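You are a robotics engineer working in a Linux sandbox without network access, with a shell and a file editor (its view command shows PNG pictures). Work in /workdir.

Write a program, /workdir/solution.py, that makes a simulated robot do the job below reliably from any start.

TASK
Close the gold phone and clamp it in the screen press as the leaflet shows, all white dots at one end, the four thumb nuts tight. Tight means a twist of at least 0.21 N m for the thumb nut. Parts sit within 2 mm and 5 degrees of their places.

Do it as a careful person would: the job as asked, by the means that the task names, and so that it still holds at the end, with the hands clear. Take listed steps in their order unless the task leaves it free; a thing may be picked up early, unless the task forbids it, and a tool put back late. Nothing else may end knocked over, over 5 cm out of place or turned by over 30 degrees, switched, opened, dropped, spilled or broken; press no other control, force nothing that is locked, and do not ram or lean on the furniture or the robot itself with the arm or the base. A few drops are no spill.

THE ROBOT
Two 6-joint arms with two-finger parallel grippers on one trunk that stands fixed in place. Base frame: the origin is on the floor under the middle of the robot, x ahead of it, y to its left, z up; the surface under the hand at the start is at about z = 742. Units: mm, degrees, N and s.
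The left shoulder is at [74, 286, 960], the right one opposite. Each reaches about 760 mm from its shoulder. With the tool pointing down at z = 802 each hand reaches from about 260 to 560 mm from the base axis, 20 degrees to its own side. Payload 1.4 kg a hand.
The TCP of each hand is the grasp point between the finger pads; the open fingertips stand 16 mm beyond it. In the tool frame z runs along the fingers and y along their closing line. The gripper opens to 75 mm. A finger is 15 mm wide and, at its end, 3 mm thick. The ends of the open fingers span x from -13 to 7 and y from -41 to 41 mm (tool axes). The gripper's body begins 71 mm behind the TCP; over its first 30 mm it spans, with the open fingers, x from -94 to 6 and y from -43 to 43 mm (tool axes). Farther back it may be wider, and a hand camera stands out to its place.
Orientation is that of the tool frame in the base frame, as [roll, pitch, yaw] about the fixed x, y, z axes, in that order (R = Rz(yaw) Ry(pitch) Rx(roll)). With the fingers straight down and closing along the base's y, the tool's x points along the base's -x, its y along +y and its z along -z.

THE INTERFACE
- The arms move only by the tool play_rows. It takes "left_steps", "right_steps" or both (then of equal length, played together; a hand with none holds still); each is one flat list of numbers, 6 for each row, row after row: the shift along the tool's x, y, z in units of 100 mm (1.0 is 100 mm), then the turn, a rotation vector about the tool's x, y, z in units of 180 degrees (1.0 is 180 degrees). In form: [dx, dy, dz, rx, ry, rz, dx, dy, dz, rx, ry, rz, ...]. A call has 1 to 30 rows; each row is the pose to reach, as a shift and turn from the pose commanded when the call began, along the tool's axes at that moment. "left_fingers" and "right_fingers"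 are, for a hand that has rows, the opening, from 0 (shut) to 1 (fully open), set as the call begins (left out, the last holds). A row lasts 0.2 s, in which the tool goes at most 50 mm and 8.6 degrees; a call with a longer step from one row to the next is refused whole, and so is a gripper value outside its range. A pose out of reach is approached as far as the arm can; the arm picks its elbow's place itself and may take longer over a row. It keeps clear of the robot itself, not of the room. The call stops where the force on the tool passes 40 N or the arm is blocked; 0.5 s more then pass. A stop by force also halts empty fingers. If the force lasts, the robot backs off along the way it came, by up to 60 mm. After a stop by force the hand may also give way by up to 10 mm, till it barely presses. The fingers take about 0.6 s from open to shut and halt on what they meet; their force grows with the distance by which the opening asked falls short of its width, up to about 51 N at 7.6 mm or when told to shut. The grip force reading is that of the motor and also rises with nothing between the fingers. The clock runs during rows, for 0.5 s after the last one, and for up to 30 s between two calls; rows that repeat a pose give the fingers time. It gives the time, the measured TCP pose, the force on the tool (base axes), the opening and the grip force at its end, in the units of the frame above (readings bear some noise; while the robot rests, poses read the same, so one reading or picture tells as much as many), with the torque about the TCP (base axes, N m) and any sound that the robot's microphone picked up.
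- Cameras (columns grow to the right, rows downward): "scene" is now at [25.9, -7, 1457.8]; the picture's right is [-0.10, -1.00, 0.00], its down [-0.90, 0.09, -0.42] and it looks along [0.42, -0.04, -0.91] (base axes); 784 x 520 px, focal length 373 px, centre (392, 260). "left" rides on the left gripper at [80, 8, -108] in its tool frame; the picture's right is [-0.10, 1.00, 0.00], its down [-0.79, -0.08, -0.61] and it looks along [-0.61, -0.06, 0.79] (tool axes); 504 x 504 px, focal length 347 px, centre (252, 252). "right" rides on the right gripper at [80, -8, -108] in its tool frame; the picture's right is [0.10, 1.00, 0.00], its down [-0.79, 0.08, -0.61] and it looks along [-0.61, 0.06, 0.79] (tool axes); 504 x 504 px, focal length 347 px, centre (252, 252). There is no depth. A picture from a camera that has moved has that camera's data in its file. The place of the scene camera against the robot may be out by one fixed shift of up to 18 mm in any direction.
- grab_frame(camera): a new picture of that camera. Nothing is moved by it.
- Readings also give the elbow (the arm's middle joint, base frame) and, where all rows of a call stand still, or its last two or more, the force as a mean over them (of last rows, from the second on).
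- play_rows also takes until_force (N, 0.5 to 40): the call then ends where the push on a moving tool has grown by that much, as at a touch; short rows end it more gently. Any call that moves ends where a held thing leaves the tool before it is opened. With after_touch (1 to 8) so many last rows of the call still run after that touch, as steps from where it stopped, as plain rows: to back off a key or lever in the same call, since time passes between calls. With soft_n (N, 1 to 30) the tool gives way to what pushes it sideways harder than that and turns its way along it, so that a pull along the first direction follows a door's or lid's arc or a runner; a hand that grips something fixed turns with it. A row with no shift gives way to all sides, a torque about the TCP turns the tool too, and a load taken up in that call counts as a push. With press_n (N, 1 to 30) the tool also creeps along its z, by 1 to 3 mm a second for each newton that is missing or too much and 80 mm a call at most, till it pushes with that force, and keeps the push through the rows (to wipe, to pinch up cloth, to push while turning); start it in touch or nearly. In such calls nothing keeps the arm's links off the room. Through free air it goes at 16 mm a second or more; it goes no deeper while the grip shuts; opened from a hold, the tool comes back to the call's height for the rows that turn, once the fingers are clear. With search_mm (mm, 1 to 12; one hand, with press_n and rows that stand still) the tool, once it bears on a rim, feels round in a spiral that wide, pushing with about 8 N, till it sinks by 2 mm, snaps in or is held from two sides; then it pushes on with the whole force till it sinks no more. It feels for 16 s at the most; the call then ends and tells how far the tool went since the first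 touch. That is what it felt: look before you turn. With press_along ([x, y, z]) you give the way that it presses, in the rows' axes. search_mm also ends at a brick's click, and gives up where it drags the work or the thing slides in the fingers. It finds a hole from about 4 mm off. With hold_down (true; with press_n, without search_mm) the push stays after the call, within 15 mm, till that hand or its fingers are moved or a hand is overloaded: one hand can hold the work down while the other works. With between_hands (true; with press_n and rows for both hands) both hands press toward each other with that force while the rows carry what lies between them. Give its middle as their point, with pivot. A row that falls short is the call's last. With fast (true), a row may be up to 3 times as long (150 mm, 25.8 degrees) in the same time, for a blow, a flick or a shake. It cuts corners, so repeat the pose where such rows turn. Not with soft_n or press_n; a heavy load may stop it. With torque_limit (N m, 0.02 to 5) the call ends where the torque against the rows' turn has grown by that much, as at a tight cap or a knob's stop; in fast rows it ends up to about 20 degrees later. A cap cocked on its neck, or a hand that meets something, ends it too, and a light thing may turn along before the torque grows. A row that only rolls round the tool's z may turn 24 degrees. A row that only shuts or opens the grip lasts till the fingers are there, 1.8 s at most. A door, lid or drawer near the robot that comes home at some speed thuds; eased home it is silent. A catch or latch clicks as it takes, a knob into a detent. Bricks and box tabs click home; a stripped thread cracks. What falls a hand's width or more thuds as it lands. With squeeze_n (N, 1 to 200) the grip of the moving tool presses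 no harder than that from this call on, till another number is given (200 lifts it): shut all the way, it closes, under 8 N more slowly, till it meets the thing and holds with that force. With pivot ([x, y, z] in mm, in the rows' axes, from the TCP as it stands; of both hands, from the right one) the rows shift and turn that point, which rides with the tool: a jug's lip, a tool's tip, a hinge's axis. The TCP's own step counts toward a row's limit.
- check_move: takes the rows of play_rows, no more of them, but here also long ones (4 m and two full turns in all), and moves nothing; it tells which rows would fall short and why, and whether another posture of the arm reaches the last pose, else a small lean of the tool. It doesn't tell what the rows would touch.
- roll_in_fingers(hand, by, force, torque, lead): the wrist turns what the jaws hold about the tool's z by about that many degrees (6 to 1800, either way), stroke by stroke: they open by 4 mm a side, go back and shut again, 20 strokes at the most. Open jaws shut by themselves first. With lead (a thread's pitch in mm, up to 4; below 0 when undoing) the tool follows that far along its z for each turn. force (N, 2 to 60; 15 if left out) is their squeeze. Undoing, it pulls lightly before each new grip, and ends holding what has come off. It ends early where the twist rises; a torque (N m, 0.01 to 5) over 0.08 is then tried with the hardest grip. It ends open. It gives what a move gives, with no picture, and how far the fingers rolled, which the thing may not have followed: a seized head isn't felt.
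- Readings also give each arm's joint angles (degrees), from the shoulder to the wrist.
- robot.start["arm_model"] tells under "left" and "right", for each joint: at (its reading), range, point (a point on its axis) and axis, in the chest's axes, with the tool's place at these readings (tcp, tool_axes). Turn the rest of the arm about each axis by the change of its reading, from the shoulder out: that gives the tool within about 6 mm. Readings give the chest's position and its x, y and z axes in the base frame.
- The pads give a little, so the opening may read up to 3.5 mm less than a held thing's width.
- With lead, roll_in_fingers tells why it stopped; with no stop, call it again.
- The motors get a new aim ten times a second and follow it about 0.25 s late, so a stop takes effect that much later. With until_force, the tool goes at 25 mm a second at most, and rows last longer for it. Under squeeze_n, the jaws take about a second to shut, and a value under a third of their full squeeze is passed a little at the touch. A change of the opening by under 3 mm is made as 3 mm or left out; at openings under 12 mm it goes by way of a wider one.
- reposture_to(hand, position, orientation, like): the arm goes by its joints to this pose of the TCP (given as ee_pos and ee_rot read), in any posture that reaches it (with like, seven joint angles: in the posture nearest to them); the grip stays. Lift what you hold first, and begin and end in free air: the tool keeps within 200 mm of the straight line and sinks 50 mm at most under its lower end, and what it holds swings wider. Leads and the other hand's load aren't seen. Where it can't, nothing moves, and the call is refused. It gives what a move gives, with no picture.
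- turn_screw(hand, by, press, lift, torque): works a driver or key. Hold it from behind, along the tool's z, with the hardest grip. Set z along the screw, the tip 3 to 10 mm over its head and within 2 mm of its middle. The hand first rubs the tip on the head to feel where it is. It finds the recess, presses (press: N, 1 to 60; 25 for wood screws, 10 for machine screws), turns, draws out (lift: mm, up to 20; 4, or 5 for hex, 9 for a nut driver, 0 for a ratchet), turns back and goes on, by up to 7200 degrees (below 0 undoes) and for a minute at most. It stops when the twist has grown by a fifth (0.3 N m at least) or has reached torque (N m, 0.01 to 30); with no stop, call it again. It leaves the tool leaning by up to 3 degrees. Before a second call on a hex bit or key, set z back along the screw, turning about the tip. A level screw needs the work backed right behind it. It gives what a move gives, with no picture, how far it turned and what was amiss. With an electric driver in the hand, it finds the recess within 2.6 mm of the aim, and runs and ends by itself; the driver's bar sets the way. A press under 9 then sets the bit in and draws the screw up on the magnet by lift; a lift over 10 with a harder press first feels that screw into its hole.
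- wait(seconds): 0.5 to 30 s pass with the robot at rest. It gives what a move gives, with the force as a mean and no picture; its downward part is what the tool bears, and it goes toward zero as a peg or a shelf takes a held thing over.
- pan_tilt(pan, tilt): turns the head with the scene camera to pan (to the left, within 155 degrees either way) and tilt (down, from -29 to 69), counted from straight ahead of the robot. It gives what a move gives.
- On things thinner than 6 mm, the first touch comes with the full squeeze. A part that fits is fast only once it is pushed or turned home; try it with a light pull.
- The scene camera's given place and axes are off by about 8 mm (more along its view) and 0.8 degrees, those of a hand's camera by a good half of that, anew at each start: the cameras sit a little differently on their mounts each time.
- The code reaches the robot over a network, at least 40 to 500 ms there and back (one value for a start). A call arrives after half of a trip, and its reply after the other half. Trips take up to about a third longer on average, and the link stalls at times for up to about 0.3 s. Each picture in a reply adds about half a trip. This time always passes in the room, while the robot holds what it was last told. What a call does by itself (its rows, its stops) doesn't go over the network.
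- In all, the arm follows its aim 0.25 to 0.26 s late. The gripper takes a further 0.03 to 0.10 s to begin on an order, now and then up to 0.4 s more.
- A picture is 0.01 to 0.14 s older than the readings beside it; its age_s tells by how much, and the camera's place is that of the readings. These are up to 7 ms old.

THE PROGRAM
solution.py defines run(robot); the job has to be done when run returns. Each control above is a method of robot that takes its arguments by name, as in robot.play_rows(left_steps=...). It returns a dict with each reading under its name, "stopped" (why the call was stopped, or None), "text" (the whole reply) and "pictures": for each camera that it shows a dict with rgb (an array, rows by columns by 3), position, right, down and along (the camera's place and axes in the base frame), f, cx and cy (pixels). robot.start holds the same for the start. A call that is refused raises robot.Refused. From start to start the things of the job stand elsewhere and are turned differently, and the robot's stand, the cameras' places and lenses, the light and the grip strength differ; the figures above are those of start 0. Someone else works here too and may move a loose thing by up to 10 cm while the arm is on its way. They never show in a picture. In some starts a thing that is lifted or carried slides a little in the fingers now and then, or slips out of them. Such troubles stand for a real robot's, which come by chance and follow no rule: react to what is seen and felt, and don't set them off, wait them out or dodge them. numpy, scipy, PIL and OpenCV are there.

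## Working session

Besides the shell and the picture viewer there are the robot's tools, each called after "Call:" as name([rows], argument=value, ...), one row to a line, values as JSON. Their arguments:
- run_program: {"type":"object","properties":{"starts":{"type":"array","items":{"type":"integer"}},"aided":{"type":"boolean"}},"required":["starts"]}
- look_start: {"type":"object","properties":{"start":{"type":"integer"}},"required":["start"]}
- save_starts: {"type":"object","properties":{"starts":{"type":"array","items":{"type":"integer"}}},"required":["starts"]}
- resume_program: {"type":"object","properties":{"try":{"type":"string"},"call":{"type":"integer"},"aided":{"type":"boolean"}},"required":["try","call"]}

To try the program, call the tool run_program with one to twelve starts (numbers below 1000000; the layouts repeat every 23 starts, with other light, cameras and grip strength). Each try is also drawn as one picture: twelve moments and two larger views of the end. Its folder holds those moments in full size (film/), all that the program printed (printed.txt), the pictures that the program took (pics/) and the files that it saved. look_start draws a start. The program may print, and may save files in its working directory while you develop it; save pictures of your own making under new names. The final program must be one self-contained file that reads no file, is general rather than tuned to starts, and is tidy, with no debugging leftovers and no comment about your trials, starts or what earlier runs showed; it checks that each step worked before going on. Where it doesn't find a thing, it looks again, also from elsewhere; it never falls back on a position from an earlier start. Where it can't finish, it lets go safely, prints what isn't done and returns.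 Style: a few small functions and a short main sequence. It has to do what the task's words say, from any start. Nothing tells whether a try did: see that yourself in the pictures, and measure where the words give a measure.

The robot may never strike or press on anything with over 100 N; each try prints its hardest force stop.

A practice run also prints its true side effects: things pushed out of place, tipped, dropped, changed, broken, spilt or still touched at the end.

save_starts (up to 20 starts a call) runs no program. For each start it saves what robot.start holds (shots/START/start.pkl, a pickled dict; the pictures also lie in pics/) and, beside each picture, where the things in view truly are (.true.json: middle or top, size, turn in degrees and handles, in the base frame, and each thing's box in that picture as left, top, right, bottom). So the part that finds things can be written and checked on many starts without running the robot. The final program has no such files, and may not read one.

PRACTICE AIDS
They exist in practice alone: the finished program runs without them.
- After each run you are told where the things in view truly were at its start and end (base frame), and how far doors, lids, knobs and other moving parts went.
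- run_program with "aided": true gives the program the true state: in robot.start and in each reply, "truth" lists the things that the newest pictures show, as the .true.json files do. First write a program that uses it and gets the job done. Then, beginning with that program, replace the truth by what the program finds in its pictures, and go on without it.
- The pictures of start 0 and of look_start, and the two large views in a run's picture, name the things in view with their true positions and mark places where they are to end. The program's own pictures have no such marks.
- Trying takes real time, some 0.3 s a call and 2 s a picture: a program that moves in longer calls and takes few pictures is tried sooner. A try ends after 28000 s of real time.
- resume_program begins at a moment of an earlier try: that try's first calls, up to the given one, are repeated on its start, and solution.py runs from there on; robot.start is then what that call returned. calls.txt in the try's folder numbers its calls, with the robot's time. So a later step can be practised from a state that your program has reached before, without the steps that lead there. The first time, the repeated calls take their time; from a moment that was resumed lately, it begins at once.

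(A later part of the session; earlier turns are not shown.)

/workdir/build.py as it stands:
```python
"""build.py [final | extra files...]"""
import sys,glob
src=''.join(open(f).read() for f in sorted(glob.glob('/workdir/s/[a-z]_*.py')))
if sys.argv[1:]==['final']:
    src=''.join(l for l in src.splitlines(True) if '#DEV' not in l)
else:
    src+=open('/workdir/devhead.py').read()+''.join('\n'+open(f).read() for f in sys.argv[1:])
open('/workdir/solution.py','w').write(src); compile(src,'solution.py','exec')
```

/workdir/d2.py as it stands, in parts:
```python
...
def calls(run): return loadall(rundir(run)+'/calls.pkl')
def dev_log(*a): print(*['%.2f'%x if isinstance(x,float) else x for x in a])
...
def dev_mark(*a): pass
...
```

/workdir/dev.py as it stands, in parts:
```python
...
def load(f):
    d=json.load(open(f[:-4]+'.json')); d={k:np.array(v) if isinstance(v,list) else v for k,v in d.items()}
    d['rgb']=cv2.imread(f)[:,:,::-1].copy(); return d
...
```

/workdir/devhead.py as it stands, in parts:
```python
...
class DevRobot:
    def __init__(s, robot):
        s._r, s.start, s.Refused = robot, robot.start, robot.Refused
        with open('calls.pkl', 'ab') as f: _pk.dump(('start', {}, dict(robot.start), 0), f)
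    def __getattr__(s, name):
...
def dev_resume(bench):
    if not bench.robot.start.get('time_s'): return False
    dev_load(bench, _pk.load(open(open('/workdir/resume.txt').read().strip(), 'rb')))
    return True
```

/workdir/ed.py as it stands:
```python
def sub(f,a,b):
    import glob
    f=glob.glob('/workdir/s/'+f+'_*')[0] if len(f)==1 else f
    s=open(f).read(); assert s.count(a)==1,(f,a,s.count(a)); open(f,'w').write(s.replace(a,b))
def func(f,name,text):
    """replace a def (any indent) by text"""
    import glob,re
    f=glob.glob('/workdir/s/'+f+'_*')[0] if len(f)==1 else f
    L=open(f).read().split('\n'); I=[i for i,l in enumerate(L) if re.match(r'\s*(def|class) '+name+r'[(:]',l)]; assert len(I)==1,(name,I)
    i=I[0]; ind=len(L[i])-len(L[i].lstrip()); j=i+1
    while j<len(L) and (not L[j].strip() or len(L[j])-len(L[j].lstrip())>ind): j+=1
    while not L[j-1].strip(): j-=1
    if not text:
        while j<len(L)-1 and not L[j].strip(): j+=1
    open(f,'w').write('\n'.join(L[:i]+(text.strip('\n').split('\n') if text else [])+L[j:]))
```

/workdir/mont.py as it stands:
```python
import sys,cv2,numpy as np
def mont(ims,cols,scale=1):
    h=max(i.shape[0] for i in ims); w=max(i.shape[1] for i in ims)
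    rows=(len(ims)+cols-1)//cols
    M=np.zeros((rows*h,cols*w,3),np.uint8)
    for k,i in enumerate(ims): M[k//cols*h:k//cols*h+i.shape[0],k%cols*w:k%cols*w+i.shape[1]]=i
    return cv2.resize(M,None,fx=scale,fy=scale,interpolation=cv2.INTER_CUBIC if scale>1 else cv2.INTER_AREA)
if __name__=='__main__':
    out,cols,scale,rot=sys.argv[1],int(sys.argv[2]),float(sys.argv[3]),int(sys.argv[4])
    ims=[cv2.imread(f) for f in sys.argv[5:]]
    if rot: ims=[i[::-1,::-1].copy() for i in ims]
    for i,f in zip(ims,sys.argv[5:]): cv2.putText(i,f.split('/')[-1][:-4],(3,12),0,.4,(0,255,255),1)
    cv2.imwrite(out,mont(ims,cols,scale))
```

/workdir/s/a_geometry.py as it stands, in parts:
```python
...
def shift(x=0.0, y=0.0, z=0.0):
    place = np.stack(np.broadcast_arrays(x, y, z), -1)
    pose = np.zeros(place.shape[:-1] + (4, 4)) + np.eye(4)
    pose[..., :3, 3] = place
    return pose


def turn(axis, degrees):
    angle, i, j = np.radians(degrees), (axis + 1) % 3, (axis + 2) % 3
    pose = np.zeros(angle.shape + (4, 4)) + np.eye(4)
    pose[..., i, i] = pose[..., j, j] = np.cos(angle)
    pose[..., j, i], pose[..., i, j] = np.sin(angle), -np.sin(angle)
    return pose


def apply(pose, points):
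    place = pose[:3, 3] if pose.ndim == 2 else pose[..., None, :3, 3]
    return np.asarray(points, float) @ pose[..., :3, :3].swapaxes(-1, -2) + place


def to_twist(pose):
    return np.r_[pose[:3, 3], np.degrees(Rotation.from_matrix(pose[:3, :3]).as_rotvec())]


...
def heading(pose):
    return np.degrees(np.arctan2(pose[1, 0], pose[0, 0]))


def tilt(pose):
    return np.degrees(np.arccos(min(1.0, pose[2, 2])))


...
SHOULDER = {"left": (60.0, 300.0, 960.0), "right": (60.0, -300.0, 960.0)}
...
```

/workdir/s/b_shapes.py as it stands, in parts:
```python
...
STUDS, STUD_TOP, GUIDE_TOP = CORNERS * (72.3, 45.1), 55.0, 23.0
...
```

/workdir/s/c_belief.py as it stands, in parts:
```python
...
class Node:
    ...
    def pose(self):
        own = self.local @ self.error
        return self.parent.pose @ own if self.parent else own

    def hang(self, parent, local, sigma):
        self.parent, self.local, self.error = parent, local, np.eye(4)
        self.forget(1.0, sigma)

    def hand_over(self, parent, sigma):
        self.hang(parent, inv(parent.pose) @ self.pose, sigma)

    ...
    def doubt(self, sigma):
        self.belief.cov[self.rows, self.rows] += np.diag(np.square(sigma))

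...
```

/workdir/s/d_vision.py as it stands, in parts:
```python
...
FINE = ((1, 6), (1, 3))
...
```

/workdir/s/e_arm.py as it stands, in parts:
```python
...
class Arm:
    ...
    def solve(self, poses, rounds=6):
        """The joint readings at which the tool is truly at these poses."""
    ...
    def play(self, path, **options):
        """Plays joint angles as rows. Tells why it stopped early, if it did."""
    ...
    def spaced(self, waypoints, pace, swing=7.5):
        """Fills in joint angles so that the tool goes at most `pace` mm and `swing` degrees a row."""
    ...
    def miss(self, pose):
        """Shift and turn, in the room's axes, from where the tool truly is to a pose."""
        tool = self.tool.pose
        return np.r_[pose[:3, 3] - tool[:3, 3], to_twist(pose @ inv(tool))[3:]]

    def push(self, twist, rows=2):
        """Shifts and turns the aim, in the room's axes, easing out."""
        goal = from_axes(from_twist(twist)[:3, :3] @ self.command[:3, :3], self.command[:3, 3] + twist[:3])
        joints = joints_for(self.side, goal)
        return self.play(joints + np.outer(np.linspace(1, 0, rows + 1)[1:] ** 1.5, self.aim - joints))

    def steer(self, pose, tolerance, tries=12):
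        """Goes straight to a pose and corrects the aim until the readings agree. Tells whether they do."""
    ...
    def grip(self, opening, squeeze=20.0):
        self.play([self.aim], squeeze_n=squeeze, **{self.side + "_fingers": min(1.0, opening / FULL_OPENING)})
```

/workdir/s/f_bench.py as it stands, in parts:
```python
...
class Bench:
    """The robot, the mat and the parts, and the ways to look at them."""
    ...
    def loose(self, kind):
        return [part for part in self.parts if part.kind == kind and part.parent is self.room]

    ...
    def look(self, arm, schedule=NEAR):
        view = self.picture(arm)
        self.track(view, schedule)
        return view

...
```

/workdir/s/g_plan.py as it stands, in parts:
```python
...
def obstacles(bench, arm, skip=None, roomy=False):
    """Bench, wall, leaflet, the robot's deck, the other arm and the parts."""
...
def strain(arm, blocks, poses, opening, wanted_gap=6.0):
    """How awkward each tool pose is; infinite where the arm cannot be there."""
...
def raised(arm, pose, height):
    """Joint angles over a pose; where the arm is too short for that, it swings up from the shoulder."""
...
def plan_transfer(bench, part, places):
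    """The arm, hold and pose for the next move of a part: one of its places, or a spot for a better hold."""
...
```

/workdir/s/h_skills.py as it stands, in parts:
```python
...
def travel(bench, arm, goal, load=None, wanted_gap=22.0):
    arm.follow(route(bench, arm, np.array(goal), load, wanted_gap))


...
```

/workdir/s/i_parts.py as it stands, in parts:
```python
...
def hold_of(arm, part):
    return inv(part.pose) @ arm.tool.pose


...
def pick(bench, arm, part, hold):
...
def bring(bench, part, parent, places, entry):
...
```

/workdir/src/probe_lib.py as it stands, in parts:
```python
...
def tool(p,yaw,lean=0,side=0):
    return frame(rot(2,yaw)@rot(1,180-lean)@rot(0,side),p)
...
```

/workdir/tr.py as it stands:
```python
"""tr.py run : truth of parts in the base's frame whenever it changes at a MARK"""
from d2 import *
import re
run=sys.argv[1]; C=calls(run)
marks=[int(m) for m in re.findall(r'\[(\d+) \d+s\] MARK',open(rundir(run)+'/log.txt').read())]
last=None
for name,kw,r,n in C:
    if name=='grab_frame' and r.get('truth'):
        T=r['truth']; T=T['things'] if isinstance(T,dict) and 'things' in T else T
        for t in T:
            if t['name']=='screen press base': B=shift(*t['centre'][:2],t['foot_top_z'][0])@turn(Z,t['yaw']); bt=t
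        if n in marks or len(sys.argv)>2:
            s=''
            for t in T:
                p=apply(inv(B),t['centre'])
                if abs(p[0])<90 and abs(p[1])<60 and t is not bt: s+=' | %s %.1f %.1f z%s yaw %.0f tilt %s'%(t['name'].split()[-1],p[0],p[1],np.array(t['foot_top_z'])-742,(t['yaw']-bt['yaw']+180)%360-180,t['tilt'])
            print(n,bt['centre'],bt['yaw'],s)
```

View /workdir/pics/m.png

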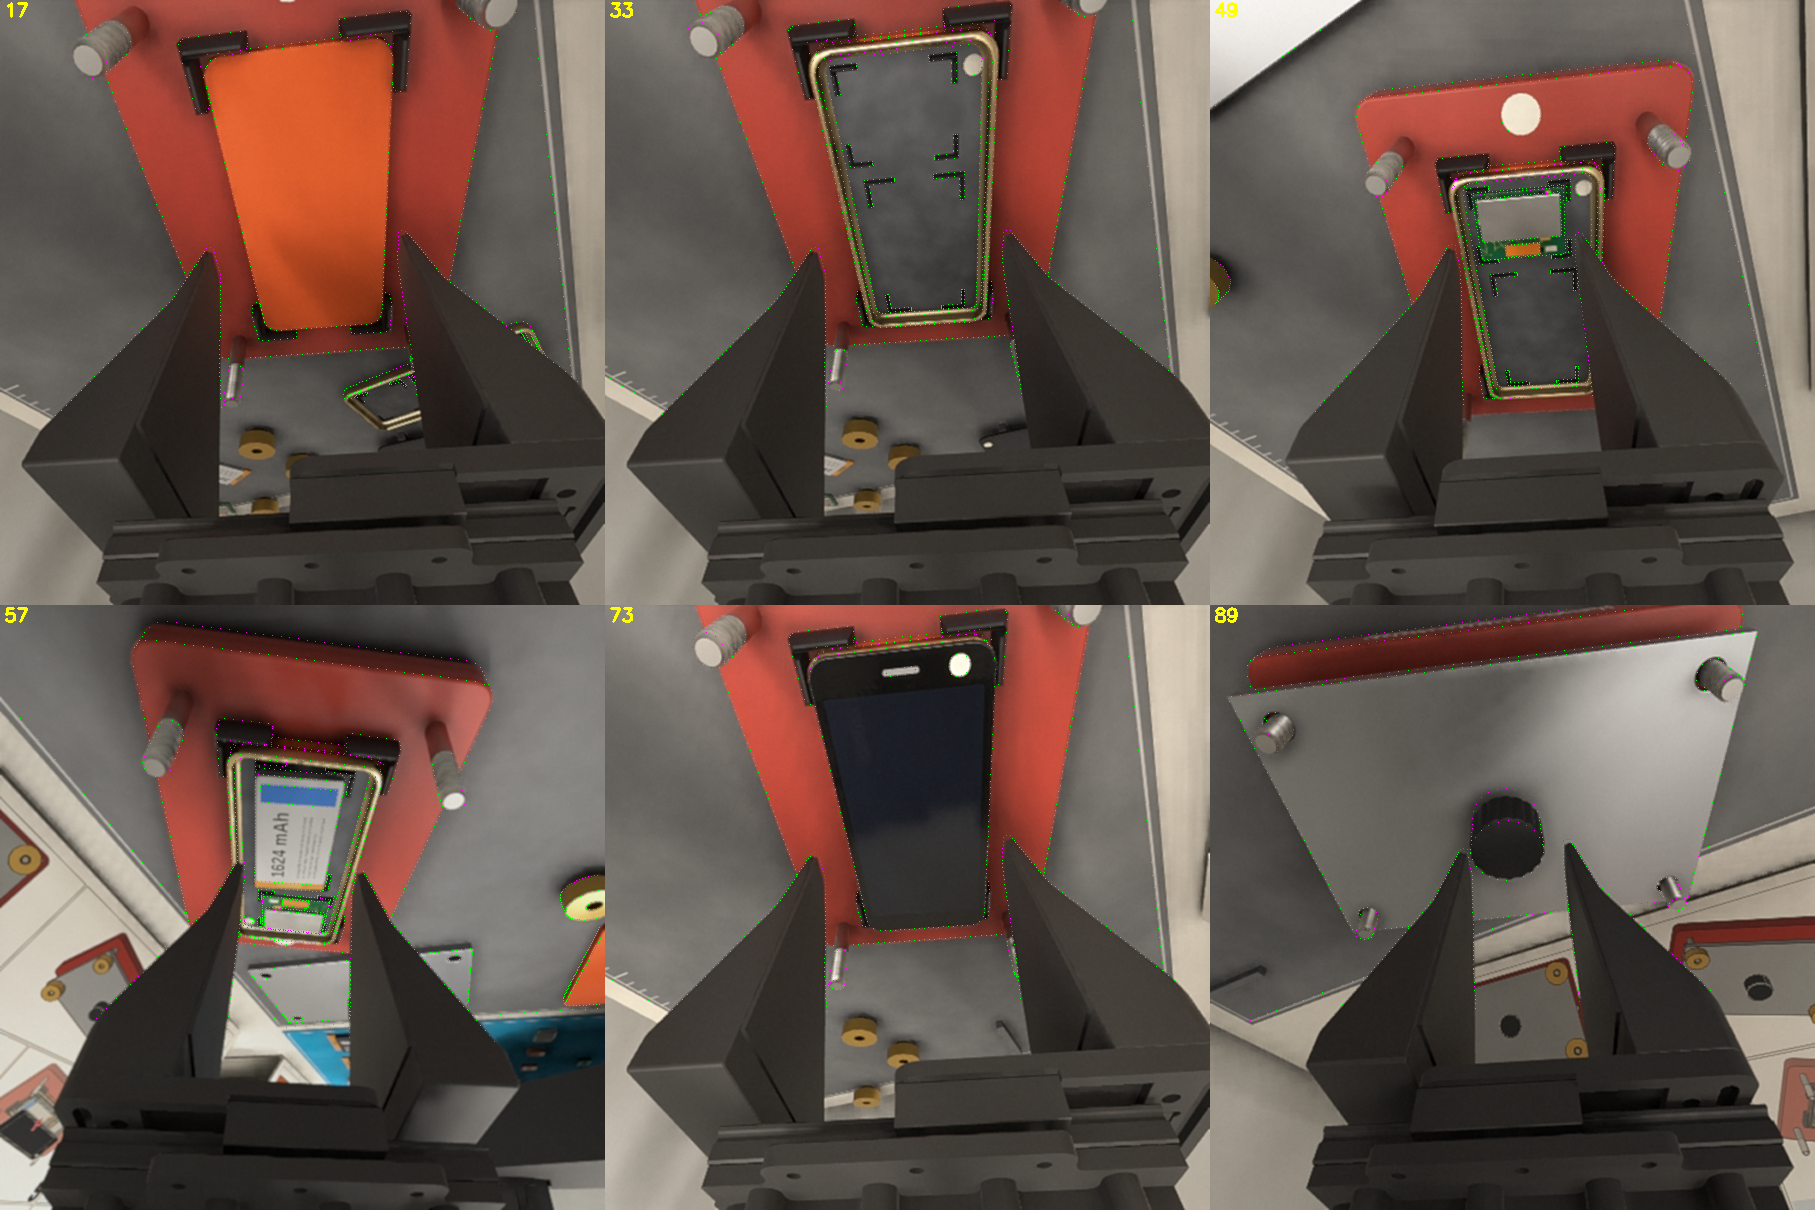

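```bash
cd /workdir
python3 - <<'E'
from d2 import *
C=calls('015')
for c in C[421:425]: print(c[0],[ (t['centre']) for t in c[2]['truth'] if t['name']=='press plate'] if isinstance(c[2]['truth'],list) else c[2]['truth'].keys())
print(C[422][2]['text'])
E
echo /workdir/runs/015_start0/mark_451.pkl > resume.txt
cat > x4.py <<'E'
def nut_truth(robot, bench):
    T = robot.last['truth']; T = T['things'] if isinstance(T, dict) else T
    return [(t['centre'], t['yaw'], t['tilt'], t['foot_top_z']) for t in T if t['name'] == 'thumb nut' and t['centre'][2] > 760]
def run(robot):
    robot = DevRobot(robot)
    bench = Bench(robot)
    dev_resume(bench)
    base = bench.base
    nut = min(bench.loose('nut'), key=lambda n: n.pose[0, 3])
    stud = min(STUDS, key=lambda s: norm(apply(base.pose, (*s, 0)) - SHOULDER['left']))
    arm, hold, stop = plan_transfer(bench, nut, base.pose @ shift(*stud, STUD_TOP) @ turn(Z, np.arange(0., 360, 30)))
    pick(bench, arm, nut, hold)
    ring = base.pose @ shift(*stud, STUD_TOP) @ turn(Z, np.arange(0., 360, 5))
    q = arm.solve(ring @ hold_of(arm, nut))
    stop = ring[np.abs(q[:, 5] + 100).argmin()]
    place = bench.place
    place.hang(bench.room, stop, np.zeros(6)); place.hand_over(base, np.zeros(6))
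    travel(bench, arm, raised(arm, place.pose @ hold_of(arm, nut), 30), nut)
    for height, tolerance in ((12, 2.0), (2, 0.8), (-0.5, 0.5)):
        bench.look(arm)
        dev_log("  hold", to_twist(hold_of(arm, nut))[:3], "off", to_twist(inv(place.pose) @ nut.pose), nut_truth(robot, bench))
        arm.steer(place.pose @ shift(z=height) @ hold_of(arm, nut), tolerance, 6)
    dev_mark(bench, 'on stud')
    for k in range(4):
        arm.push(np.array([0, 0, -5., 0, 0, 0]), 5)
        dev_log('press', to_twist(inv(place.pose) @ nut.pose), robot.last['left_wrist_force'])
    bench.look(arm, FINE); dev_log('look', to_twist(inv(place.pose) @ nut.pose), nut_truth(robot, bench))
    for d in ((10, 0), (-20, 0), (10, 10), (0, -20), (0, 10)):
        arm.push(np.array([*d, 0., 0, 0, 0]), 8)
        dev_log('side', d, to_twist(inv(place.pose) @ nut.pose), robot.last['left_wrist_force'])
    bench.look(arm, FINE); dev_log('look', to_twist(inv(place.pose) @ nut.pose), nut_truth(robot, bench))
    H = hold_of(arm, nut)
    for k in range(4):
        path = arm.solve(place.pose @ shift(z=-12) @ turn(Z, -np.linspace(50 * k, 50 * k + 50, 9)) @ H)
        arm.play(arm.spaced([arm.aim, *path], 40))
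        dev_log('turn', to_twist(inv(place.pose) @ nut.pose), tilt(nut.pose), robot.last['left_wrist_force'], arm.twist, arm.aim - arm.joints)
    bench.look(arm); dev_log('look', to_twist(inv(place.pose) @ nut.pose), nut_truth(robot, bench))
    dev_mark(bench, 'turned')
E
python3 build.py x4.py
```

```text
grab_frame [[332.0, 198.0, 756.0]]
play_rows [[328.0, 200.0, 790.0]]
play_rows [[464.0, 76.0, 837.0]]
grab_frame [[464.0, 76.0, 836.0]]
time_s: 696.7
left_ee_pos: [323.9, 199.8, 801.6]
left_ee_rot: [-179.5, 7.0, 140.3]
left_wrist_force: [0.2, 0.7, -4.9]
left_torque: [-0.01, -0.03, 0.0]
left_gripper_width: 26.8
left_finger_force: 30.7
left_joint angles: [21.9, 18.9, 0.0, 125.6, 29.0, 87.3, -17.7]
left_elbow: [158.0, 261.0, 1210.0]
right_ee_pos: [149.5, -247.7, 992.2]
right_ee_rot: [179.7, 7.7, -150.0]
right_wrist_force: [-0.9, 0.3, 0.4]
right_torque: [0.04, 0.02, 0.0]
right_gripper_width: 63.4
right_finger_force: 0.0
right_joint angles: [29.7, -34.7, 0.0, 124.9, 82.1, 89.7, -0.3]
right_elbow: [-52.9, -365.0, 1176.9]
left joints allow a turn about the tool's z of: [100.0, -140.0]
chest position: [0.0, -0.1, 960.0]
chest axes: [[1.0, 0.0, 0.0], [0.0, 1.0, 0.0], [0.0, 0.0, 1.0]]
head pan, tilt: [9.9, 55.0]
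```

Call:
resume_program(try="015_start0", call=451, aided=true)

```text
start 0: the program crashed; ended at 735 s after 0 calls; force stops 0; side effects: none; picture: runs/016_start0/film.png
truly, at the start (base frame, mm): screen press base middle [466.0, 72.0, 770.0], turned -66.0 degrees; pressing pad middle [201.0, 60.0, 744.0], turned -45.0 degrees; open gold phone middle [592.0, -31.0, 745.0], turned 53.0 degrees; small logic board middle [487.0, -309.0, 744.0], turned -64.0 degrees; narrow silver battery middle [465.0, -212.0, 744.0], turned 163.0 degrees; small phone screen middle [647.0, -95.0, 751.0], turned 45.0 degrees; pressing pad middle [373.0, -59.0, 744.0], turned 108.0 degrees; press plate middle [332.0, 198.0, 756.0], turned 45.0 degrees; thumb nut middle [493.0, -138.0, 749.0], turned 6.0 degrees; thumb nut middle [538.0, -168.0, 749.0], turned 140.0 degrees; thumb nut middle [532.0, -271.0, 749.0], turned -129.0 degrees; thumb nut middle [307.0, 21.0, 749.0], turned 98.0 degrees; tablet main board middle [152.0, 258.0, 751.0], turned -45.0 degrees; tablet battery middle [255.0, 304.0, 745.0], turned -45.0 degrees; tablet battery middle [198.0, 361.0, 745.0], turned -45.0 degrees; press leaflet middle [591.0, 265.0, 873.0], turned -48.0 degrees
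truly, at the end (base frame, mm): screen press base middle [466.0, 72.0, 770.0], turned -66.0 degrees; press plate middle [466.0, 72.0, 792.0], turned 114.0 degrees; thumb nut middle [493.0, -138.0, 749.0], turned 6.0 degrees; thumb nut middle [538.0, -168.0, 749.0], turned 140.0 degrees; thumb nut middle [532.0, -271.0, 749.0], turned -129.0 degrees; thumb nut middle [307.0, 21.0, 749.0], turned 98.0 degrees; press leaflet middle [591.0, 265.0, 873.0], turned -48.0 degrees; tablet battery middle [255.0, 304.0, 745.0], turned -45.0 degrees; tablet main board middle [152.0, 258.0, 751.0], turned -45.0 degrees; tablet battery middle [198.0, 361.0, 745.0], turned -45.0 degrees
Traceback (most recent call last):
  File "solution.py", line 1083, in run
    bench = Bench(robot)
  File "solution.py", line 656, in __init__
    self.arms = [Arm(robot, side, self.room) for side in SHOULDER]
                 ~~~^^^^^^^^^^^^^^^^^^^^^^^^
  File "solution.py", line 549, in __init__
    mount = inv(self.measured) @ camera_pose(robot.start["pictures"][side])
                                             ~~~~~~~~~~~~~~~~~~~~~~~^^^^^^
KeyError: 'right'
```

```bash
cd /workdir && python3 - <<'E'
from ed import *
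sub('devhead.py',"""        with open('calls.pkl', 'ab') as f: _pk.dump(('start'""","""        if robot.start.get('time_s'):
            s.start = {**_pk.load(open('/workdir/shots/0/start.pkl', 'rb')), 'time_s': 1}
        with open('calls.pkl', 'ab') as f: _pk.dump(('start'""")
E
python3 build.py x4.py
```

```text
(no output)
```

Call:
resume_program(try="015_start0", call=451, aided=true)

```text
start 0: the program ran to its end; ended at 816 s after 47 calls; force stops 0; side effects: press nut3 is still touched; picture: runs/017_start0/film.png
truly, at the start (base frame, mm): screen press base middle [466.0, 72.0, 770.0], turned -66.0 degrees; pressing pad middle [201.0, 60.0, 744.0], turned -45.0 degrees; open gold phone middle [592.0, -31.0, 745.0], turned 53.0 degrees; small logic board middle [487.0, -309.0, 744.0], turned -64.0 degrees; narrow silver battery middle [465.0, -212.0, 744.0], turned 163.0 degrees; small phone screen middle [647.0, -95.0, 751.0], turned 45.0 degrees; pressing pad middle [373.0, -59.0, 744.0], turned 108.0 degrees; press plate middle [332.0, 198.0, 756.0], turned 45.0 degrees; thumb nut middle [493.0, -138.0, 749.0], turned 6.0 degrees; thumb nut middle [538.0, -168.0, 749.0], turned 140.0 degrees; thumb nut middle [532.0, -271.0, 749.0], turned -129.0 degrees; thumb nut middle [307.0, 21.0, 749.0], turned 98.0 degrees; tablet main board middle [152.0, 258.0, 751.0], turned -45.0 degrees; tablet battery middle [255.0, 304.0, 745.0], turned -45.0 degrees; tablet battery middle [198.0, 361.0, 745.0], turned -45.0 degrees; press leaflet middle [591.0, 265.0, 873.0], turned -48.0 degrees
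truly, at the end (base frame, mm): screen press base middle [466.0, 72.0, 770.0], turned -66.0 degrees; press plate middle [466.0, 72.0, 792.0], turned 114.0 degrees; thumb nut middle [493.0, -138.0, 749.0], turned 6.0 degrees; thumb nut middle [538.0, -168.0, 749.0], turned 140.0 degrees; thumb nut middle [532.0, -271.0, 749.0], turned -129.0 degrees; thumb nut middle [396.0, 120.0, 797.0], turned 78.0 degrees; press leaflet middle [591.0, 265.0, 873.0], turned -48.0 degrees; tablet battery middle [255.0, 304.0, 745.0], turned -45.0 degrees; tablet main board middle [152.0, 258.0, 751.0], turned -45.0 degrees; tablet battery middle [198.0, 361.0, 745.0], turned -45.0 degrees
```

```bash
cd /workdir && grep -v "find\|route\| pic " runs/017_start0/log.txt | cut -c1-200 | tail -42
```

```text
[457 746s]     steer [ 0.52 -1.51 -0.35 -0.27 -0.07  0.03]
[458 748s]     steer [ 0.83 -2.22  1.26 -0.56 -0.29  0.03]
[459 749s]     steer [ 1.83 -2.32  1.87 -0.72 -0.45  0.02]
[460 750s]     steer [ 0.3  -0.54  1.67 -0.44 -0.23 -0.07]
[461 752s]     steer [ 0.1  -0.45  1.57 -0.34 -0.26 -0.17]
[461 752s]   pick miss [ 0.1  -0.45  1.57 -0.34 -0.26 -0.17]
[462 754s]   grip nut 28.00 26.60
[463 754s]   held [-1.31  0.12  1.77  0.32  0.1   0.37]
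[466 763s]   hold [-0.56 -1.19 18.23] off [ 2.5   0.66 26.54 -0.3  -0.21 -0.67] [([394.0, 119.0, 832.0], -74.0, 0, [824.0, 839.0])]
[467 765s]     steer [ 0.8   0.02  0.52 -0.26 -0.38  0.17]
[468 765s]   hold [-0.55 -1.19 18.23] off [ 0.69 -0.16 11.75 -0.31 -0.32 -0.17] [([396.0, 120.0, 817.0], -74.0, 0, [809.0, 825.0])]
[469 768s]     steer [ 0.99 -0.2   1.22 -0.24 -0.48  0.18]
[470 769s]     steer [ 0.6  -0.4   1.44 -0.21 -0.29  0.08]
[471 770s]     steer [ 1.39 -0.01  1.63 -0.22 -0.38  0.18]
[472 771s]     steer [ 1.29 -0.2   1.63 -0.22 -0.38  0.08]
[473 773s]     steer [ 1.2  -0.5   1.63 -0.22 -0.38  0.08]
[474 774s]     steer [ 1.09 -0.3   1.52 -0.24 -0.48  0.08]
[476 775s]   hold [-0.55 -1.19 18.23] off [-0.74  0.76  1.76 -0.15 -0.07 -0.08] [([397.0, 120.0, 807.0], -74.0, 0, [799.0, 814.0])]
[476 775s]     steer [-0.95  0.6  -2.27 -0.13 -0.11  0.08]
[477 777s]     steer [-1.04  0.3  -2.07 -0.13 -0.11  0.08]
[478 778s]     steer [-1.04  0.3  -1.97 -0.13 -0.11  0.08]
[479 780s]     steer [-1.25  0.59 -1.87 -0.13 -0.11  0.08]
[480 781s]     steer [-0.44  0.1  -0.57 -0.13 -0.11  0.08]
[481 782s]     steer [ 0.67 -0.49  0.21 -0.15 -0.2   0.07]
[482 783s] MARK on stud
[483 785s] press [-0.05 -0.11 -2.93 -0.02 -0.02  0.02] [0.2, 0.3, 0.1]
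[484 787s] press [-0.09 -0.39 -7.32 -0.15 -0.07  0.02] [-0.6, -0.4, 2.8]
[485 789s] press [-0.21 -0.46 -7.62 -0.15 -0.07  0.02] [-0.2, 0.5, 5.8]
[486 791s] press [-0.1  -0.46 -7.71 -0.06 -0.11  0.02] [1.0, 0.5, 8.1]
[487 791s] look [-0.2  -0.39 -7.63 -0.05 -0.12  0.03] [([396.0, 120.0, 798.0], -74.0, 0, [790.0, 805.0])]
[488 794s] side (10, 0) [-0.76 -1.37 -9.46 -0.4  -1.39  0.14] [-4.2, 2.6, 7.5]
[489 797s] side (-20, 0) [ 0.65  0.31 -9.82  1.12  0.77  0.42] [3.2, 0.8, 7.5]
[490 800s] side (10, 10) [-1.16 -2.05 -9.84  1.51  0.39  0.43] [-2.8, -1.3, 5.1]
[491 802s] side (0, -20) [  1.26   0.87 -10.14  -0.19  -0.18   0.53] [-3.5, 5.6, 6.8]
[492 804s] side (0, 10) [  0.16  -0.29 -10.13  -0.19  -0.17   0.63] [-0.2, 0.8, 7.6]
[493 804s] look [-0.32 -0.58 -9.89 -0.17 -0.19  0.68] [([396.0, 120.0, 798.0], -82.0, 0, [790.0, 805.0])]
[494 808s] turn [ -0.35   0.03  -9.65   0.37   0.2  -48.93] 0.49 [-6.3, 2.0, 0.4] 0.04 [-0.24  0.53 -0.34  0.07 -0.3   0.83]
[495 810s] turn [  0.14   1.71  -9.96   0.28   0.96 -98.64] 0.92 [-1.4, 0.1, 1.1] 0.04 [-0.12  0.8  -0.76  0.77 -0.37  1.25]
[496 813s] turn [   0.77    1.59   -9.61    0.52    0.21 -148.62] 0.53 [1.3, -1.3, 1.5] 0.06 [-0.07 -0.03  0.72 -0.73 -0.41  1.31]
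[497 816s] turn [  1.76   0.86 -10.03  -1.21  -0.33 160.99] 0.98 [2.3, -2.5, 2.7] 0.10 [-0.06 -0.18  0.98 -1.31 -0.72  0.92]
[498 816s] look [  0.9    0.63 -10.28  -1.37  -0.36 161.12] [([396.0, 120.0, 797.0], 78.0, 0, [790.0, 805.0])]
[498 816s] MARK turned
```

```bash
cd /workdir
cat > x4.py <<'E'
def nut_truth(robot, nut):
    T = [t for t in robot.last['truth'] if t['name'] == 'thumb nut' and t['centre'][2] > 760]
    P = [t for t in robot.last['truth'] if t['name'] == 'press plate']
    t = min(T, key=lambda t: norm(nut.pose[:2, 3] - t['centre'][:2]))
    return 'yaw', t['yaw'], t['centre'][2], t['foot_top_z'], [(p['centre'], p['yaw'], p['foot_top_z']) for p in P]
def strokes(bench, nut):
    best = (np.inf,)
    for arm in bench.arms:
        out = nut.pose[:3, 3] - SHOULDER[arm.side]
        angles = np.degrees(np.arctan2(out[1], out[0])) - heading(nut.pose) - np.arange(-120, 121, 8.)
        for lean in (8., 16., 24., 32.):
            holds = shift(z=6 + 7 * np.sin(np.radians(lean))) @ turn(Z, angles) @ turn(Y, 180 - lean) @ shift(z=-16)
            cost = strain(arm, obstacles(bench, arm, nut), nut.pose @ holds, 44)
            for a in range(len(cost)):
                for b in range(a + 5, len(cost) + 1):
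                    c = (1 + cost[a:b].mean() + lean / 60) / (b - a - 1)
                    if c < best[0]: best = (c, arm, holds[a:b], lean)
    dev_log('strokes', best[0], best[1].side, len(best[2]), best[3])
    return best[1:3]
def run(robot):
    robot = DevRobot(robot)
    bench = Bench(robot)
    dev_resume(bench)
    base = bench.base
    nut = min(bench.loose('nut'), key=lambda n: n.pose[0, 3])
    stud = min(STUDS, key=lambda s: norm(apply(base.pose, (*s, 0)) - SHOULDER['left']))
    bring(bench, nut, base, shift(*stud, 48) @ turn(Z, np.arange(0., 360, 30)), 7)
    arm, holds = strokes(bench, nut)
    for k in range(16):
        arm.grip(44)
        q = arm.solve(shift(z=3) @ nut.pose @ holds)
        if not k: travel(bench, arm, raised(arm, nut.pose @ holds[0], 30))
        else:
            i = np.abs(q[:, 5] - arm.joints[5]).argmin()
            arm.play(arm.spaced([arm.aim, *q[:i + 1][::2][::-1]], 100, 24), fast=True)
        dev_log('back', arm.miss(nut.pose @ holds[0]), nut_truth(robot, nut))
        arm.steer(nut.pose @ holds[0], 2.5)
        arm.grip(0, 20)
        H = hold_of(arm, nut)
        q = arm.solve(shift(z=-4) @ nut.pose @ turn(Z, -8. * np.arange(len(holds))) @ H)
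        stop = arm.play(arm.spaced([arm.aim, *q], 48, 8.4), torque_limit=0.2)
        dev_log('stroke', k, arm.opening, arm.miss(nut.pose @ holds[-1]), arm.twist, robot.last[arm.side + '_wrist_force'], nut_truth(robot, nut))
        if stop:
            dev_log(robot.last['text'][:400])
            for j in range(14):
                arm.push(np.array([0, 0, 0, 0, 0, -2.]))
                dev_log('  more', heading(arm.tool.pose), arm.twist, arm.opening, nut_truth(robot, nut))
            break
        nut.local = nut.local @ shift(z=-1.25 * 8 * (len(holds) - 1) / 360)
        if k % 3 == 2:
            nut.doubt((0, 0, 1, 0, 0, 0)); bench.look(arm); dev_log('seen', (inv(base.pose) @ nut.pose)[:3, 3])
    dev_mark(bench, 'turned')
E
python3 build.py x4.py
```

```text
(no output)
```

Call:
resume_program(try="015_start0", call=451, aided=true)

```text
start 0: the program ran to its end; ended at 1081 s after 130 calls; force stops 0; side effects: press nut3 is still touched; picture: runs/018_start0/film.png
truly, at the start (base frame, mm): screen press base middle [466.0, 72.0, 770.0], turned -66.0 degrees; pressing pad middle [201.0, 60.0, 744.0], turned -45.0 degrees; open gold phone middle [592.0, -31.0, 745.0], turned 53.0 degrees; small logic board middle [487.0, -309.0, 744.0], turned -64.0 degrees; narrow silver battery middle [465.0, -212.0, 744.0], turned 163.0 degrees; small phone screen middle [647.0, -95.0, 751.0], turned 45.0 degrees; pressing pad middle [373.0, -59.0, 744.0], turned 108.0 degrees; press plate middle [332.0, 198.0, 756.0], turned 45.0 degrees; thumb nut middle [493.0, -138.0, 749.0], turned 6.0 degrees; thumb nut middle [538.0, -168.0, 749.0], turned 140.0 degrees; thumb nut middle [532.0, -271.0, 749.0], turned -129.0 degrees; thumb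 nut middle [307.0, 21.0, 749.0], turned 98.0 degrees; tablet main board middle [152.0, 258.0, 751.0], turned -45.0 degrees; tablet battery middle [255.0, 304.0, 745.0], turned -45.0 degrees; tablet battery middle [198.0, 361.0, 745.0], turned -45.0 degrees; press leaflet middle [591.0, 265.0, 873.0], turned -48.0 degrees
truly, at the end (base frame, mm): screen press base middle [466.0, 72.0, 770.0], turned -66.0 degrees; press plate middle [465.0, 71.0, 794.0], turned 114.0 degrees; thumb nut middle [493.0, -138.0, 749.0], turned 6.0 degrees; thumb nut middle [538.0, -168.0, 749.0], turned 140.0 degrees; thumb nut middle [532.0, -271.0, 749.0], turned -129.0 degrees; thumb nut middle [396.0, 121.0, 787.0], turned 160.0 degrees; tablet battery middle [255.0, 304.0, 745.0], turned -45.0 degrees; press leaflet middle [591.0, 265.0, 873.0], turned -48.0 degrees; tablet main board middle [152.0, 258.0, 751.0], turned -45.0 degrees; shield can middle [124.0, 180.0, 744.0], turned -45.0 degrees; tablet battery middle [198.0, 361.0, 745.0], turned -45.0 degrees; battery bridge middle [85.0, 219.0, 744.0], turned -45.0 degrees; modem module middle [18.0, 209.0, 744.0], turned -45.0 degrees
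```

```bash
cd /workdir && grep -v "find\|route\| pic \|steer" runs/018_start0/log.txt | cut -c1-220 | tail -62
```

```text
[490 796s] back [  0.83   2.09 -28.19  -0.03  -0.38   0.39] ('yaw', 115.0, 798.0, [790.0, 805.0], [([466.0, 72.0, 792.0], 114.0, [776.0, 807.0])])
[493 810s] stroke 0 26.80 [-1.79 -1.2   2.25 -0.57  0.16 -0.67] 0.01 [1.3, 0.7, 1.4] ('yaw', -110.0, 797.0, [790.0, 805.0], [([466.0, 72.0, 792.0], 114.0, [776.0, 807.0])])
[495 815s] back [-1.17  3.06  1.63  0.4  -0.12  0.43] ('yaw', -110.0, 797.0, [790.0, 805.0], [([466.0, 72.0, 792.0], 114.0, [776.0, 807.0])])
[498 826s] stroke 1 26.80 [-1.22 -0.63  2.34 -0.22  0.2  -1.01] 0.10 [-0.4, -0.1, 1.1] ('yaw', 26.0, 796.0, [789.0, 804.0], [([466.0, 72.0, 792.0], 114.0, [776.0, 807.0])])
[500 832s] back [-0.98  2.76  0.82  0.28 -0.41  0.59] ('yaw', 26.0, 796.0, [789.0, 804.0], [([466.0, 72.0, 792.0], 114.0, [776.0, 807.0])])
[503 845s] stroke 2 27.00 [-1.61 -1.13  2.46 -0.23  0.06 -1.  ] 0.09 [3.9, -2.1, 1.7] ('yaw', 162.0, 796.0, [788.0, 803.0], [([466.0, 72.0, 792.0], 114.0, [776.0, 807.0])])
[504 845s] seen [-72.29 -45.57  45.72]
[506 850s] back [-1.07  2.76  1.72  0.44 -0.23  0.56] ('yaw', 162.0, 796.0, [788.0, 803.0], [([466.0, 72.0, 792.0], 114.0, [776.0, 807.0])])
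[509 864s] stroke 3 27.10 [-1.93 -1.    2.08 -0.25 -0.06 -1.25] 0.09 [2.5, -0.8, 2.2] ('yaw', -61.0, 795.0, [787.0, 802.0], [([466.0, 72.0, 792.0], 114.0, [776.0, 807.0])])
[511 869s] back [-0.37  2.56  1.44  0.23 -0.31  0.54] ('yaw', -61.0, 795.0, [787.0, 802.0], [([466.0, 72.0, 792.0], 114.0, [776.0, 807.0])])
[514 883s] stroke 4 27.10 [-1.62 -1.    1.71 -0.31  0.01 -1.05] 0.08 [2.2, -2.0, 3.4] ('yaw', 76.0, 794.0, [787.0, 802.0], [([466.0, 72.0, 792.0], 114.0, [776.0, 807.0])])
[516 888s] back [-1.07  2.85  1.17  0.34 -0.22  0.36] ('yaw', 76.0, 794.0, [787.0, 802.0], [([466.0, 72.0, 792.0], 114.0, [776.0, 807.0])])
[519 900s] stroke 5 27.10 [-1.12 -0.62  1.67 -0.74  0.04 -1.01] 0.09 [1.6, -1.7, 2.8] ('yaw', -146.0, 793.0, [786.0, 801.0], [([466.0, 72.0, 792.0], 114.0, [776.0, 807.0])])
[520 900s] seen [-72.24 -45.59  43.38]
[522 906s] back [-1.02  2.53  0.75  0.24 -0.34  0.38] ('yaw', -146.0, 793.0, [786.0, 801.0], [([466.0, 72.0, 792.0], 114.0, [776.0, 807.0])])
[525 921s] stroke 6 27.10 [-1.66 -1.49  2.34 -0.36 -0.19 -1.28] 0.09 [-0.2, 0.5, 1.9] ('yaw', -8.0, 793.0, [785.0, 800.0], [([466.0, 72.0, 792.0], 114.0, [776.0, 807.0])])
[527 926s] back [-1.42  3.2   0.7   0.26 -0.14  0.51] ('yaw', -8.0, 793.0, [785.0, 800.0], [([466.0, 72.0, 792.0], 114.0, [776.0, 807.0])])
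[530 938s] stroke 7 27.00 [-1.16 -0.9   2.26 -0.35  0.1  -1.11] 0.07 [-1.4, 1.2, 2.9] ('yaw', 132.0, 792.0, [784.0, 799.0], [([466.0, 72.0, 792.0], 114.0, [776.0, 807.0])])
[532 944s] back [-1.33  3.08  0.91  0.35 -0.25  0.7 ] ('yaw', 131.0, 792.0, [784.0, 799.0], [([466.0, 72.0, 792.0], 114.0, [777.0, 807.0])])
[535 958s] stroke 8 25.50 [-0.96 -0.11  2.57 -0.14  0.01 -1.02] 0.06 [3.8, -2.4, 3.1] ('yaw', -77.0, 791.0, [784.0, 799.0], [([466.0, 72.0, 792.0], 114.0, [776.0, 807.0])])
[536 958s] seen [-72.2  -45.61  41.05]
[538 963s] back [-1.15  2.94  0.93  0.16 -0.12  0.36] ('yaw', -77.0, 791.0, [784.0, 799.0], [([466.0, 72.0, 792.0], 114.0, [776.0, 807.0])])
[541 978s] stroke 9 25.50 [-1.66 -1.56  2.19 -0.31 -0.14 -1.45] 0.12 [0.2, -1.0, 4.3] ('yaw', 59.0, 790.0, [783.0, 798.0], [([466.0, 72.0, 792.0], 114.0, [776.0, 807.0])])
[543 983s] back [-0.74  1.96  1.12  0.24 -0.33  0.13] ('yaw', 59.0, 790.0, [783.0, 798.0], [([466.0, 72.0, 792.0], 114.0, [776.0, 807.0])])
[545 992s] stroke 10 25.50 [-2.81 -2.46  2.58 -0.14  0.14 -0.99] 0.10 [3.9, -1.7, 2.2] ('yaw', -166.0, 789.0, [782.0, 797.0], [([466.0, 71.0, 792.0], 114.0, [775.0, 808.0])])
[547 997s] back [-1.35  2.51  0.26  0.37 -0.14  0.56] ('yaw', -166.0, 789.0, [782.0, 797.0], [([466.0, 71.0, 792.0], 114.0, [775.0, 808.0])])
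[550 1011s] stroke 11 25.50 [-1.55 -1.2   2.22 -0.21  0.35 -1.4 ] 0.12 [1.7, -1.0, 3.0] ('yaw', -31.0, 789.0, [781.0, 796.0], [([465.0, 71.0, 794.0], 114.0, [773.0, 814.0])])
[551 1011s] seen [-72.17 -45.62  38.72]
[553 1017s] back [-0.85  3.1   0.42  0.35 -0.27  0.66] ('yaw', -31.0, 789.0, [781.0, 796.0], [([465.0, 71.0, 794.0], 114.0, [773.0, 814.0])])
[556 1029s] stroke 12 25.50 [-1.39 -1.32  2.3  -0.45  0.38 -1.46] 0.08 [1.5, -0.6, 2.7] ('yaw', 104.0, 788.0, [780.0, 795.0], [([466.0, 71.0, 793.0], 113.0, [773.0, 813.0])])
[558 1034s] back [-0.53  2.4   1.82  0.24 -0.36  0.45] ('yaw', 104.0, 788.0, [780.0, 795.0], [([466.0, 71.0, 793.0], 113.0, [773.0, 813.0])])
[562 1049s] stroke 13 25.50 [-0.2  -0.12  2.03 -0.33  0.09 -1.45] 0.09 [2.8, -1.0, 2.8] ('yaw', -121.0, 787.0, [780.0, 795.0], [([465.0, 71.0, 794.0], 114.0, [771.0, 816.0])])
[564 1054s] back [-1.54  2.66  1.75  0.34 -0.37  0.65] ('yaw', -121.0, 787.0, [780.0, 795.0], [([465.0, 71.0, 794.0], 114.0, [771.0, 816.0])])
[567 1062s] STOPPED stopped in row 13 (left hand): the torque grew by the amount asked; the commanded pose is now the measured one
[567 1062s] stroke 14 25.60 [   7.25    0.96    0.37   -0.85   -1.79 -142.54] 0.06 [0.2, -1.1, -0.5] ('yaw', 158.0, 787.0, [779.0, 794.0], [([465.0, 71.0, 794.0], 114.0, [771.0, 817.0])])
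[567 1062s] time_s: 1062.0
left_ee_pos: [390.9, 117.9, 803.8]
left_ee_rot: [-178.4, 7.7, -177.4]
left_wrist_force: [0.2, -1.1, -0.5]
left_torque: [-0.03, 0.08, 0.06]
left_gripper_width: 25.6
left_finger_force: 18.9
left_joint angles: [26.6, 34.2, 0.0, 100.7, 37.6, 92.3, 28.9]
left_elbow: [210.1, 224.1, 1178.1]
right_ee_pos: [151.1, -247.8, 991.6]
right_ee_rot: [179.9, 7.8, -150.0]
right_wrist_force: [0.4, -0.
[568 1063s]   more 177.35 0.30 25.60 ('yaw', 158.0, 787.0, [779.0, 794.0], [([465.0, 71.0, 794.0], 114.0, [770.0, 817.0])])
[569 1065s]   more 175.95 0.33 25.80 ('yaw', 158.0, 787.0, [779.0, 794.0], [([465.0, 71.0, 794.0], 114.0, [770.0, 817.0])])
[570 1066s]   more 174.06 0.34 25.90 ('yaw', 158.0, 787.0, [779.0, 794.0], [([465.0, 71.0, 794.0], 114.0, [770.0, 817.0])])
[571 1067s]   more 171.96 0.30 26.20 ('yaw', 158.0, 787.0, [779.0, 794.0], [([465.0, 71.0, 794.0], 114.0, [770.0, 817.0])])
[572 1069s]   more 169.77 0.26 26.40 ('yaw', 158.0, 787.0, [779.0, 794.0], [([465.0, 71.0, 794.0], 114.0, [770.0, 817.0])])
[573 1070s]   more 167.77 0.36 26.60 ('yaw', 158.0, 787.0, [779.0, 794.0], [([465.0, 71.0, 794.0], 114.0, [770.0, 817.0])])
[574 1072s]   more 165.57 0.32 26.80 ('yaw', 158.0, 787.0, [779.0, 794.0], [([465.0, 71.0, 794.0], 114.0, [770.0, 817.0])])
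[575 1073s]   more 163.87 0.27 26.80 ('yaw', 158.0, 787.0, [779.0, 794.0], [([465.0, 71.0, 794.0], 114.0, [770.0, 817.0])])
[576 1074s]   more 161.68 0.29 27.10 ('yaw', 158.0, 787.0, [779.0, 794.0], [([465.0, 71.0, 794.0], 114.0, [770.0, 817.0])])
[577 1075s]   more 160.18 0.33 27.10 ('yaw', 158.0, 787.0, [779.0, 794.0], [([465.0, 71.0, 794.0], 114.0, [770.0, 817.0])])
[578 1077s]   more 157.59 0.19 27.10 ('yaw', 158.0, 787.0, [779.0, 794.0], [([465.0, 71.0, 794.0], 114.0, [770.0, 817.0])])
[579 1078s]   more 154.39 0.04 26.40 ('yaw', 160.0, 787.0, [779.0, 794.0], [([465.0, 71.0, 794.0], 114.0, [770.0, 817.0])])
[580 1079s]   more 152.10 0.06 25.90 ('yaw', 160.0, 787.0, [779.0, 794.0], [([465.0, 71.0, 794.0], 114.0, [770.0, 817.0])])
[581 1081s]   more 150.20 0.03 25.60 ('yaw', 160.0, 787.0, [779.0, 794.0], [([465.0, 71.0, 794.0], 114.0, [770.0, 817.0])])
[581 1081s] MARK turned
```

```bash
cd /workdir
grep " pic " runs/018_start0/log.txt | tail -5 | cut -c1-200; sed -n '/^\[216 /,/^\[237 /p;/^\[342 /,/^\[372 /p' runs/015_start0/log.txt | grep -v "pic\|route" | cut -c1-120
```

```text
[488 788s]   pic 97 robot:0.94/47 robot:0.91/39 base:0.95/70 plate:0.88/163 nut:0.82/96
[504 845s]   pic 98 robot:0.72/38 robot:0.88/32 base:1.00/31 plate:0.66/94 nut:0.25/82
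[520 900s]   pic 99 robot:0.73/38 robot:0.88/32 base:1.00/31 plate:0.65/90 nut:0.20/84
[536 958s]   pic 100 robot:0.73/35 robot:0.88/31 base:0.97/31 plate:0.59/87 nut:0.13/69
[551 1011s]   pic 101 robot:0.73/36 robot:0.90/31 base:0.93/34 plate:0.56/92 nut:0.09/59
[216 378s]   hold [ 0.6   0.11 15.1 ] off [-0.57 -0.55 51.07 -0.11  0.28  0.2 ]
[217 382s]     steer [ 0.64  0.2  -0.51 -0.26 -0.13 -0.1 ]
[218 382s]   hold [ 0.55  0.13 15.22] off [-0.73 -0.61 13.29  0.04  0.07  0.15]
[219 384s]     steer [ 0.93 -0.26 -0.6  -0.03 -0.08 -0.05]
[220 385s]     steer [ 1.24 -0.86  0.09 -0.12 -0.13 -0.05]
[221 386s]     steer [ 1.54 -0.96  0.89 -0.15 -0.27 -0.05]
[222 388s]     steer [ 0.83 -0.46  0.4  -0.15 -0.27 -0.05]
[223 389s]     steer [ 0.32 -0.09  2.4  -0.24 -0.32 -0.05]
[224 390s]     steer [-0.59  0.12  1.2  -0.15 -0.27 -0.05]
[225 391s]     steer [-0.69  0.41  1.5  -0.12 -0.13 -0.05]
[226 393s]     steer [-0.69  0.21  1.4  -0.12 -0.13 -0.05]
[227 394s]     steer [-0.79  0.22  1.2  -0.11 -0.13 -0.05]
[228 395s]     steer [-0.79  0.61  1.2  -0.12 -0.13 -0.05]
[229 396s]     steer [-0.69  0.51  1.3  -0.12 -0.13 -0.05]
[230 398s]     steer [-0.59  0.21  1.4  -0.2  -0.18 -0.05]
[232 399s]   hold [ 0.58  0.12 15.31] off [-0.22 -0.21  0.14 -0.15  0.07  0.17]
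[232 399s]     steer [ 0.23 -0.12  0.06 -0.   -0.16 -0.17]
[232 399s]     steer [ 0.23 -0.12 -0.64 -0.   -0.16 -0.17]
[233 399s]   landed [-0.16 -0.26 -0.13 -0.15  0.    0.19]
[342 574s]   hold [-3.61 -0.02 16.21] off [ 0.07 -2.85 53.46 -0.07  0.86  0.37]
[343 578s]     steer [ 1.91 -0.63  1.39 -0.39 -0.44 -0.33]
[344 579s]     steer [ 0.71 -0.35  2.99 -0.37 -0.08 -0.07]
[345 579s]   hold [-3.54 -0.04 16.14] off [-0.55 -0.19  9.07  0.08  0.43  0.09]
[345 579s]     steer [ 0.37 -0.32 -7.1  -0.43 -0.1  -0.09]
[346 581s]     steer [ 0.57 -0.13 -5.3  -0.38 -0.19  0.02]
[347 582s]     steer [ 0.88 -0.86 -1.7  -0.5  -0.37 -0.07]
[348 584s]     steer [ 1.58 -0.67  0.8  -0.57 -0.64  0.06]
[349 585s]     steer [-1.03  0.3   0.99 -0.06 -0.12  0.04]
[350 586s]     steer [-1.23  0.49  1.49  0.02 -0.07  0.14]
[351 588s]     steer [-1.03  0.49  1.49  0.02 -0.07  0.14]
[352 589s]     steer [-1.13  0.39  1.59  0.02 -0.07  0.14]
[353 590s]     steer [-1.03  0.39  1.59  0.02 -0.07  0.14]
[354 591s]     steer [-0.73  0.59  1.79  0.15  0.11  0.12]
[355 593s]     steer [-0.42  0.09  1.58  0.15  0.11  0.12]
[356 594s]     steer [-0.32  0.09  1.68  0.06  0.06  0.12]
[358 595s]   hold [-3.41 -0.05 16.07] off [-1.25 -0.42  0.05 -0.11 -0.32 -0.22]
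[358 595s]     steer [ 0.89 -1.07 -0.53  0.34  0.03  0.22]
[359 597s]     steer [ 0.89 -1.17 -0.53  0.34  0.03  0.22]
[360 598s]     steer [ 1.09 -0.87 -0.43  0.34  0.03  0.22]
[361 600s]     steer [ 1.19 -1.07 -0.43  0.34  0.03  0.22]
[362 601s]     steer [ 0.67  0.43 -2.52  0.37  0.16  0.11]
[363 602s]     steer [ 0.38  0.02 -2.22  0.37  0.16  0.01]
[364 603s]     steer [-0.43  0.22 -3.02  0.46  0.21  0.01]
[365 605s]     steer [-0.43  0.42 -2.72  0.46  0.21  0.01]
[366 606s]     steer [-0.53  0.22 -2.72  0.46  0.21  0.01]
[367 607s]     steer [ 0.28 -0.29  0.28  0.25 -0.02  0.12]
[367 607s]     steer [ 0.28 -0.29  0.28  0.25 -0.02  0.12]
[368 607s]   landed [-0.1   0.17 -0.49 -0.09 -0.26 -0.09]
```

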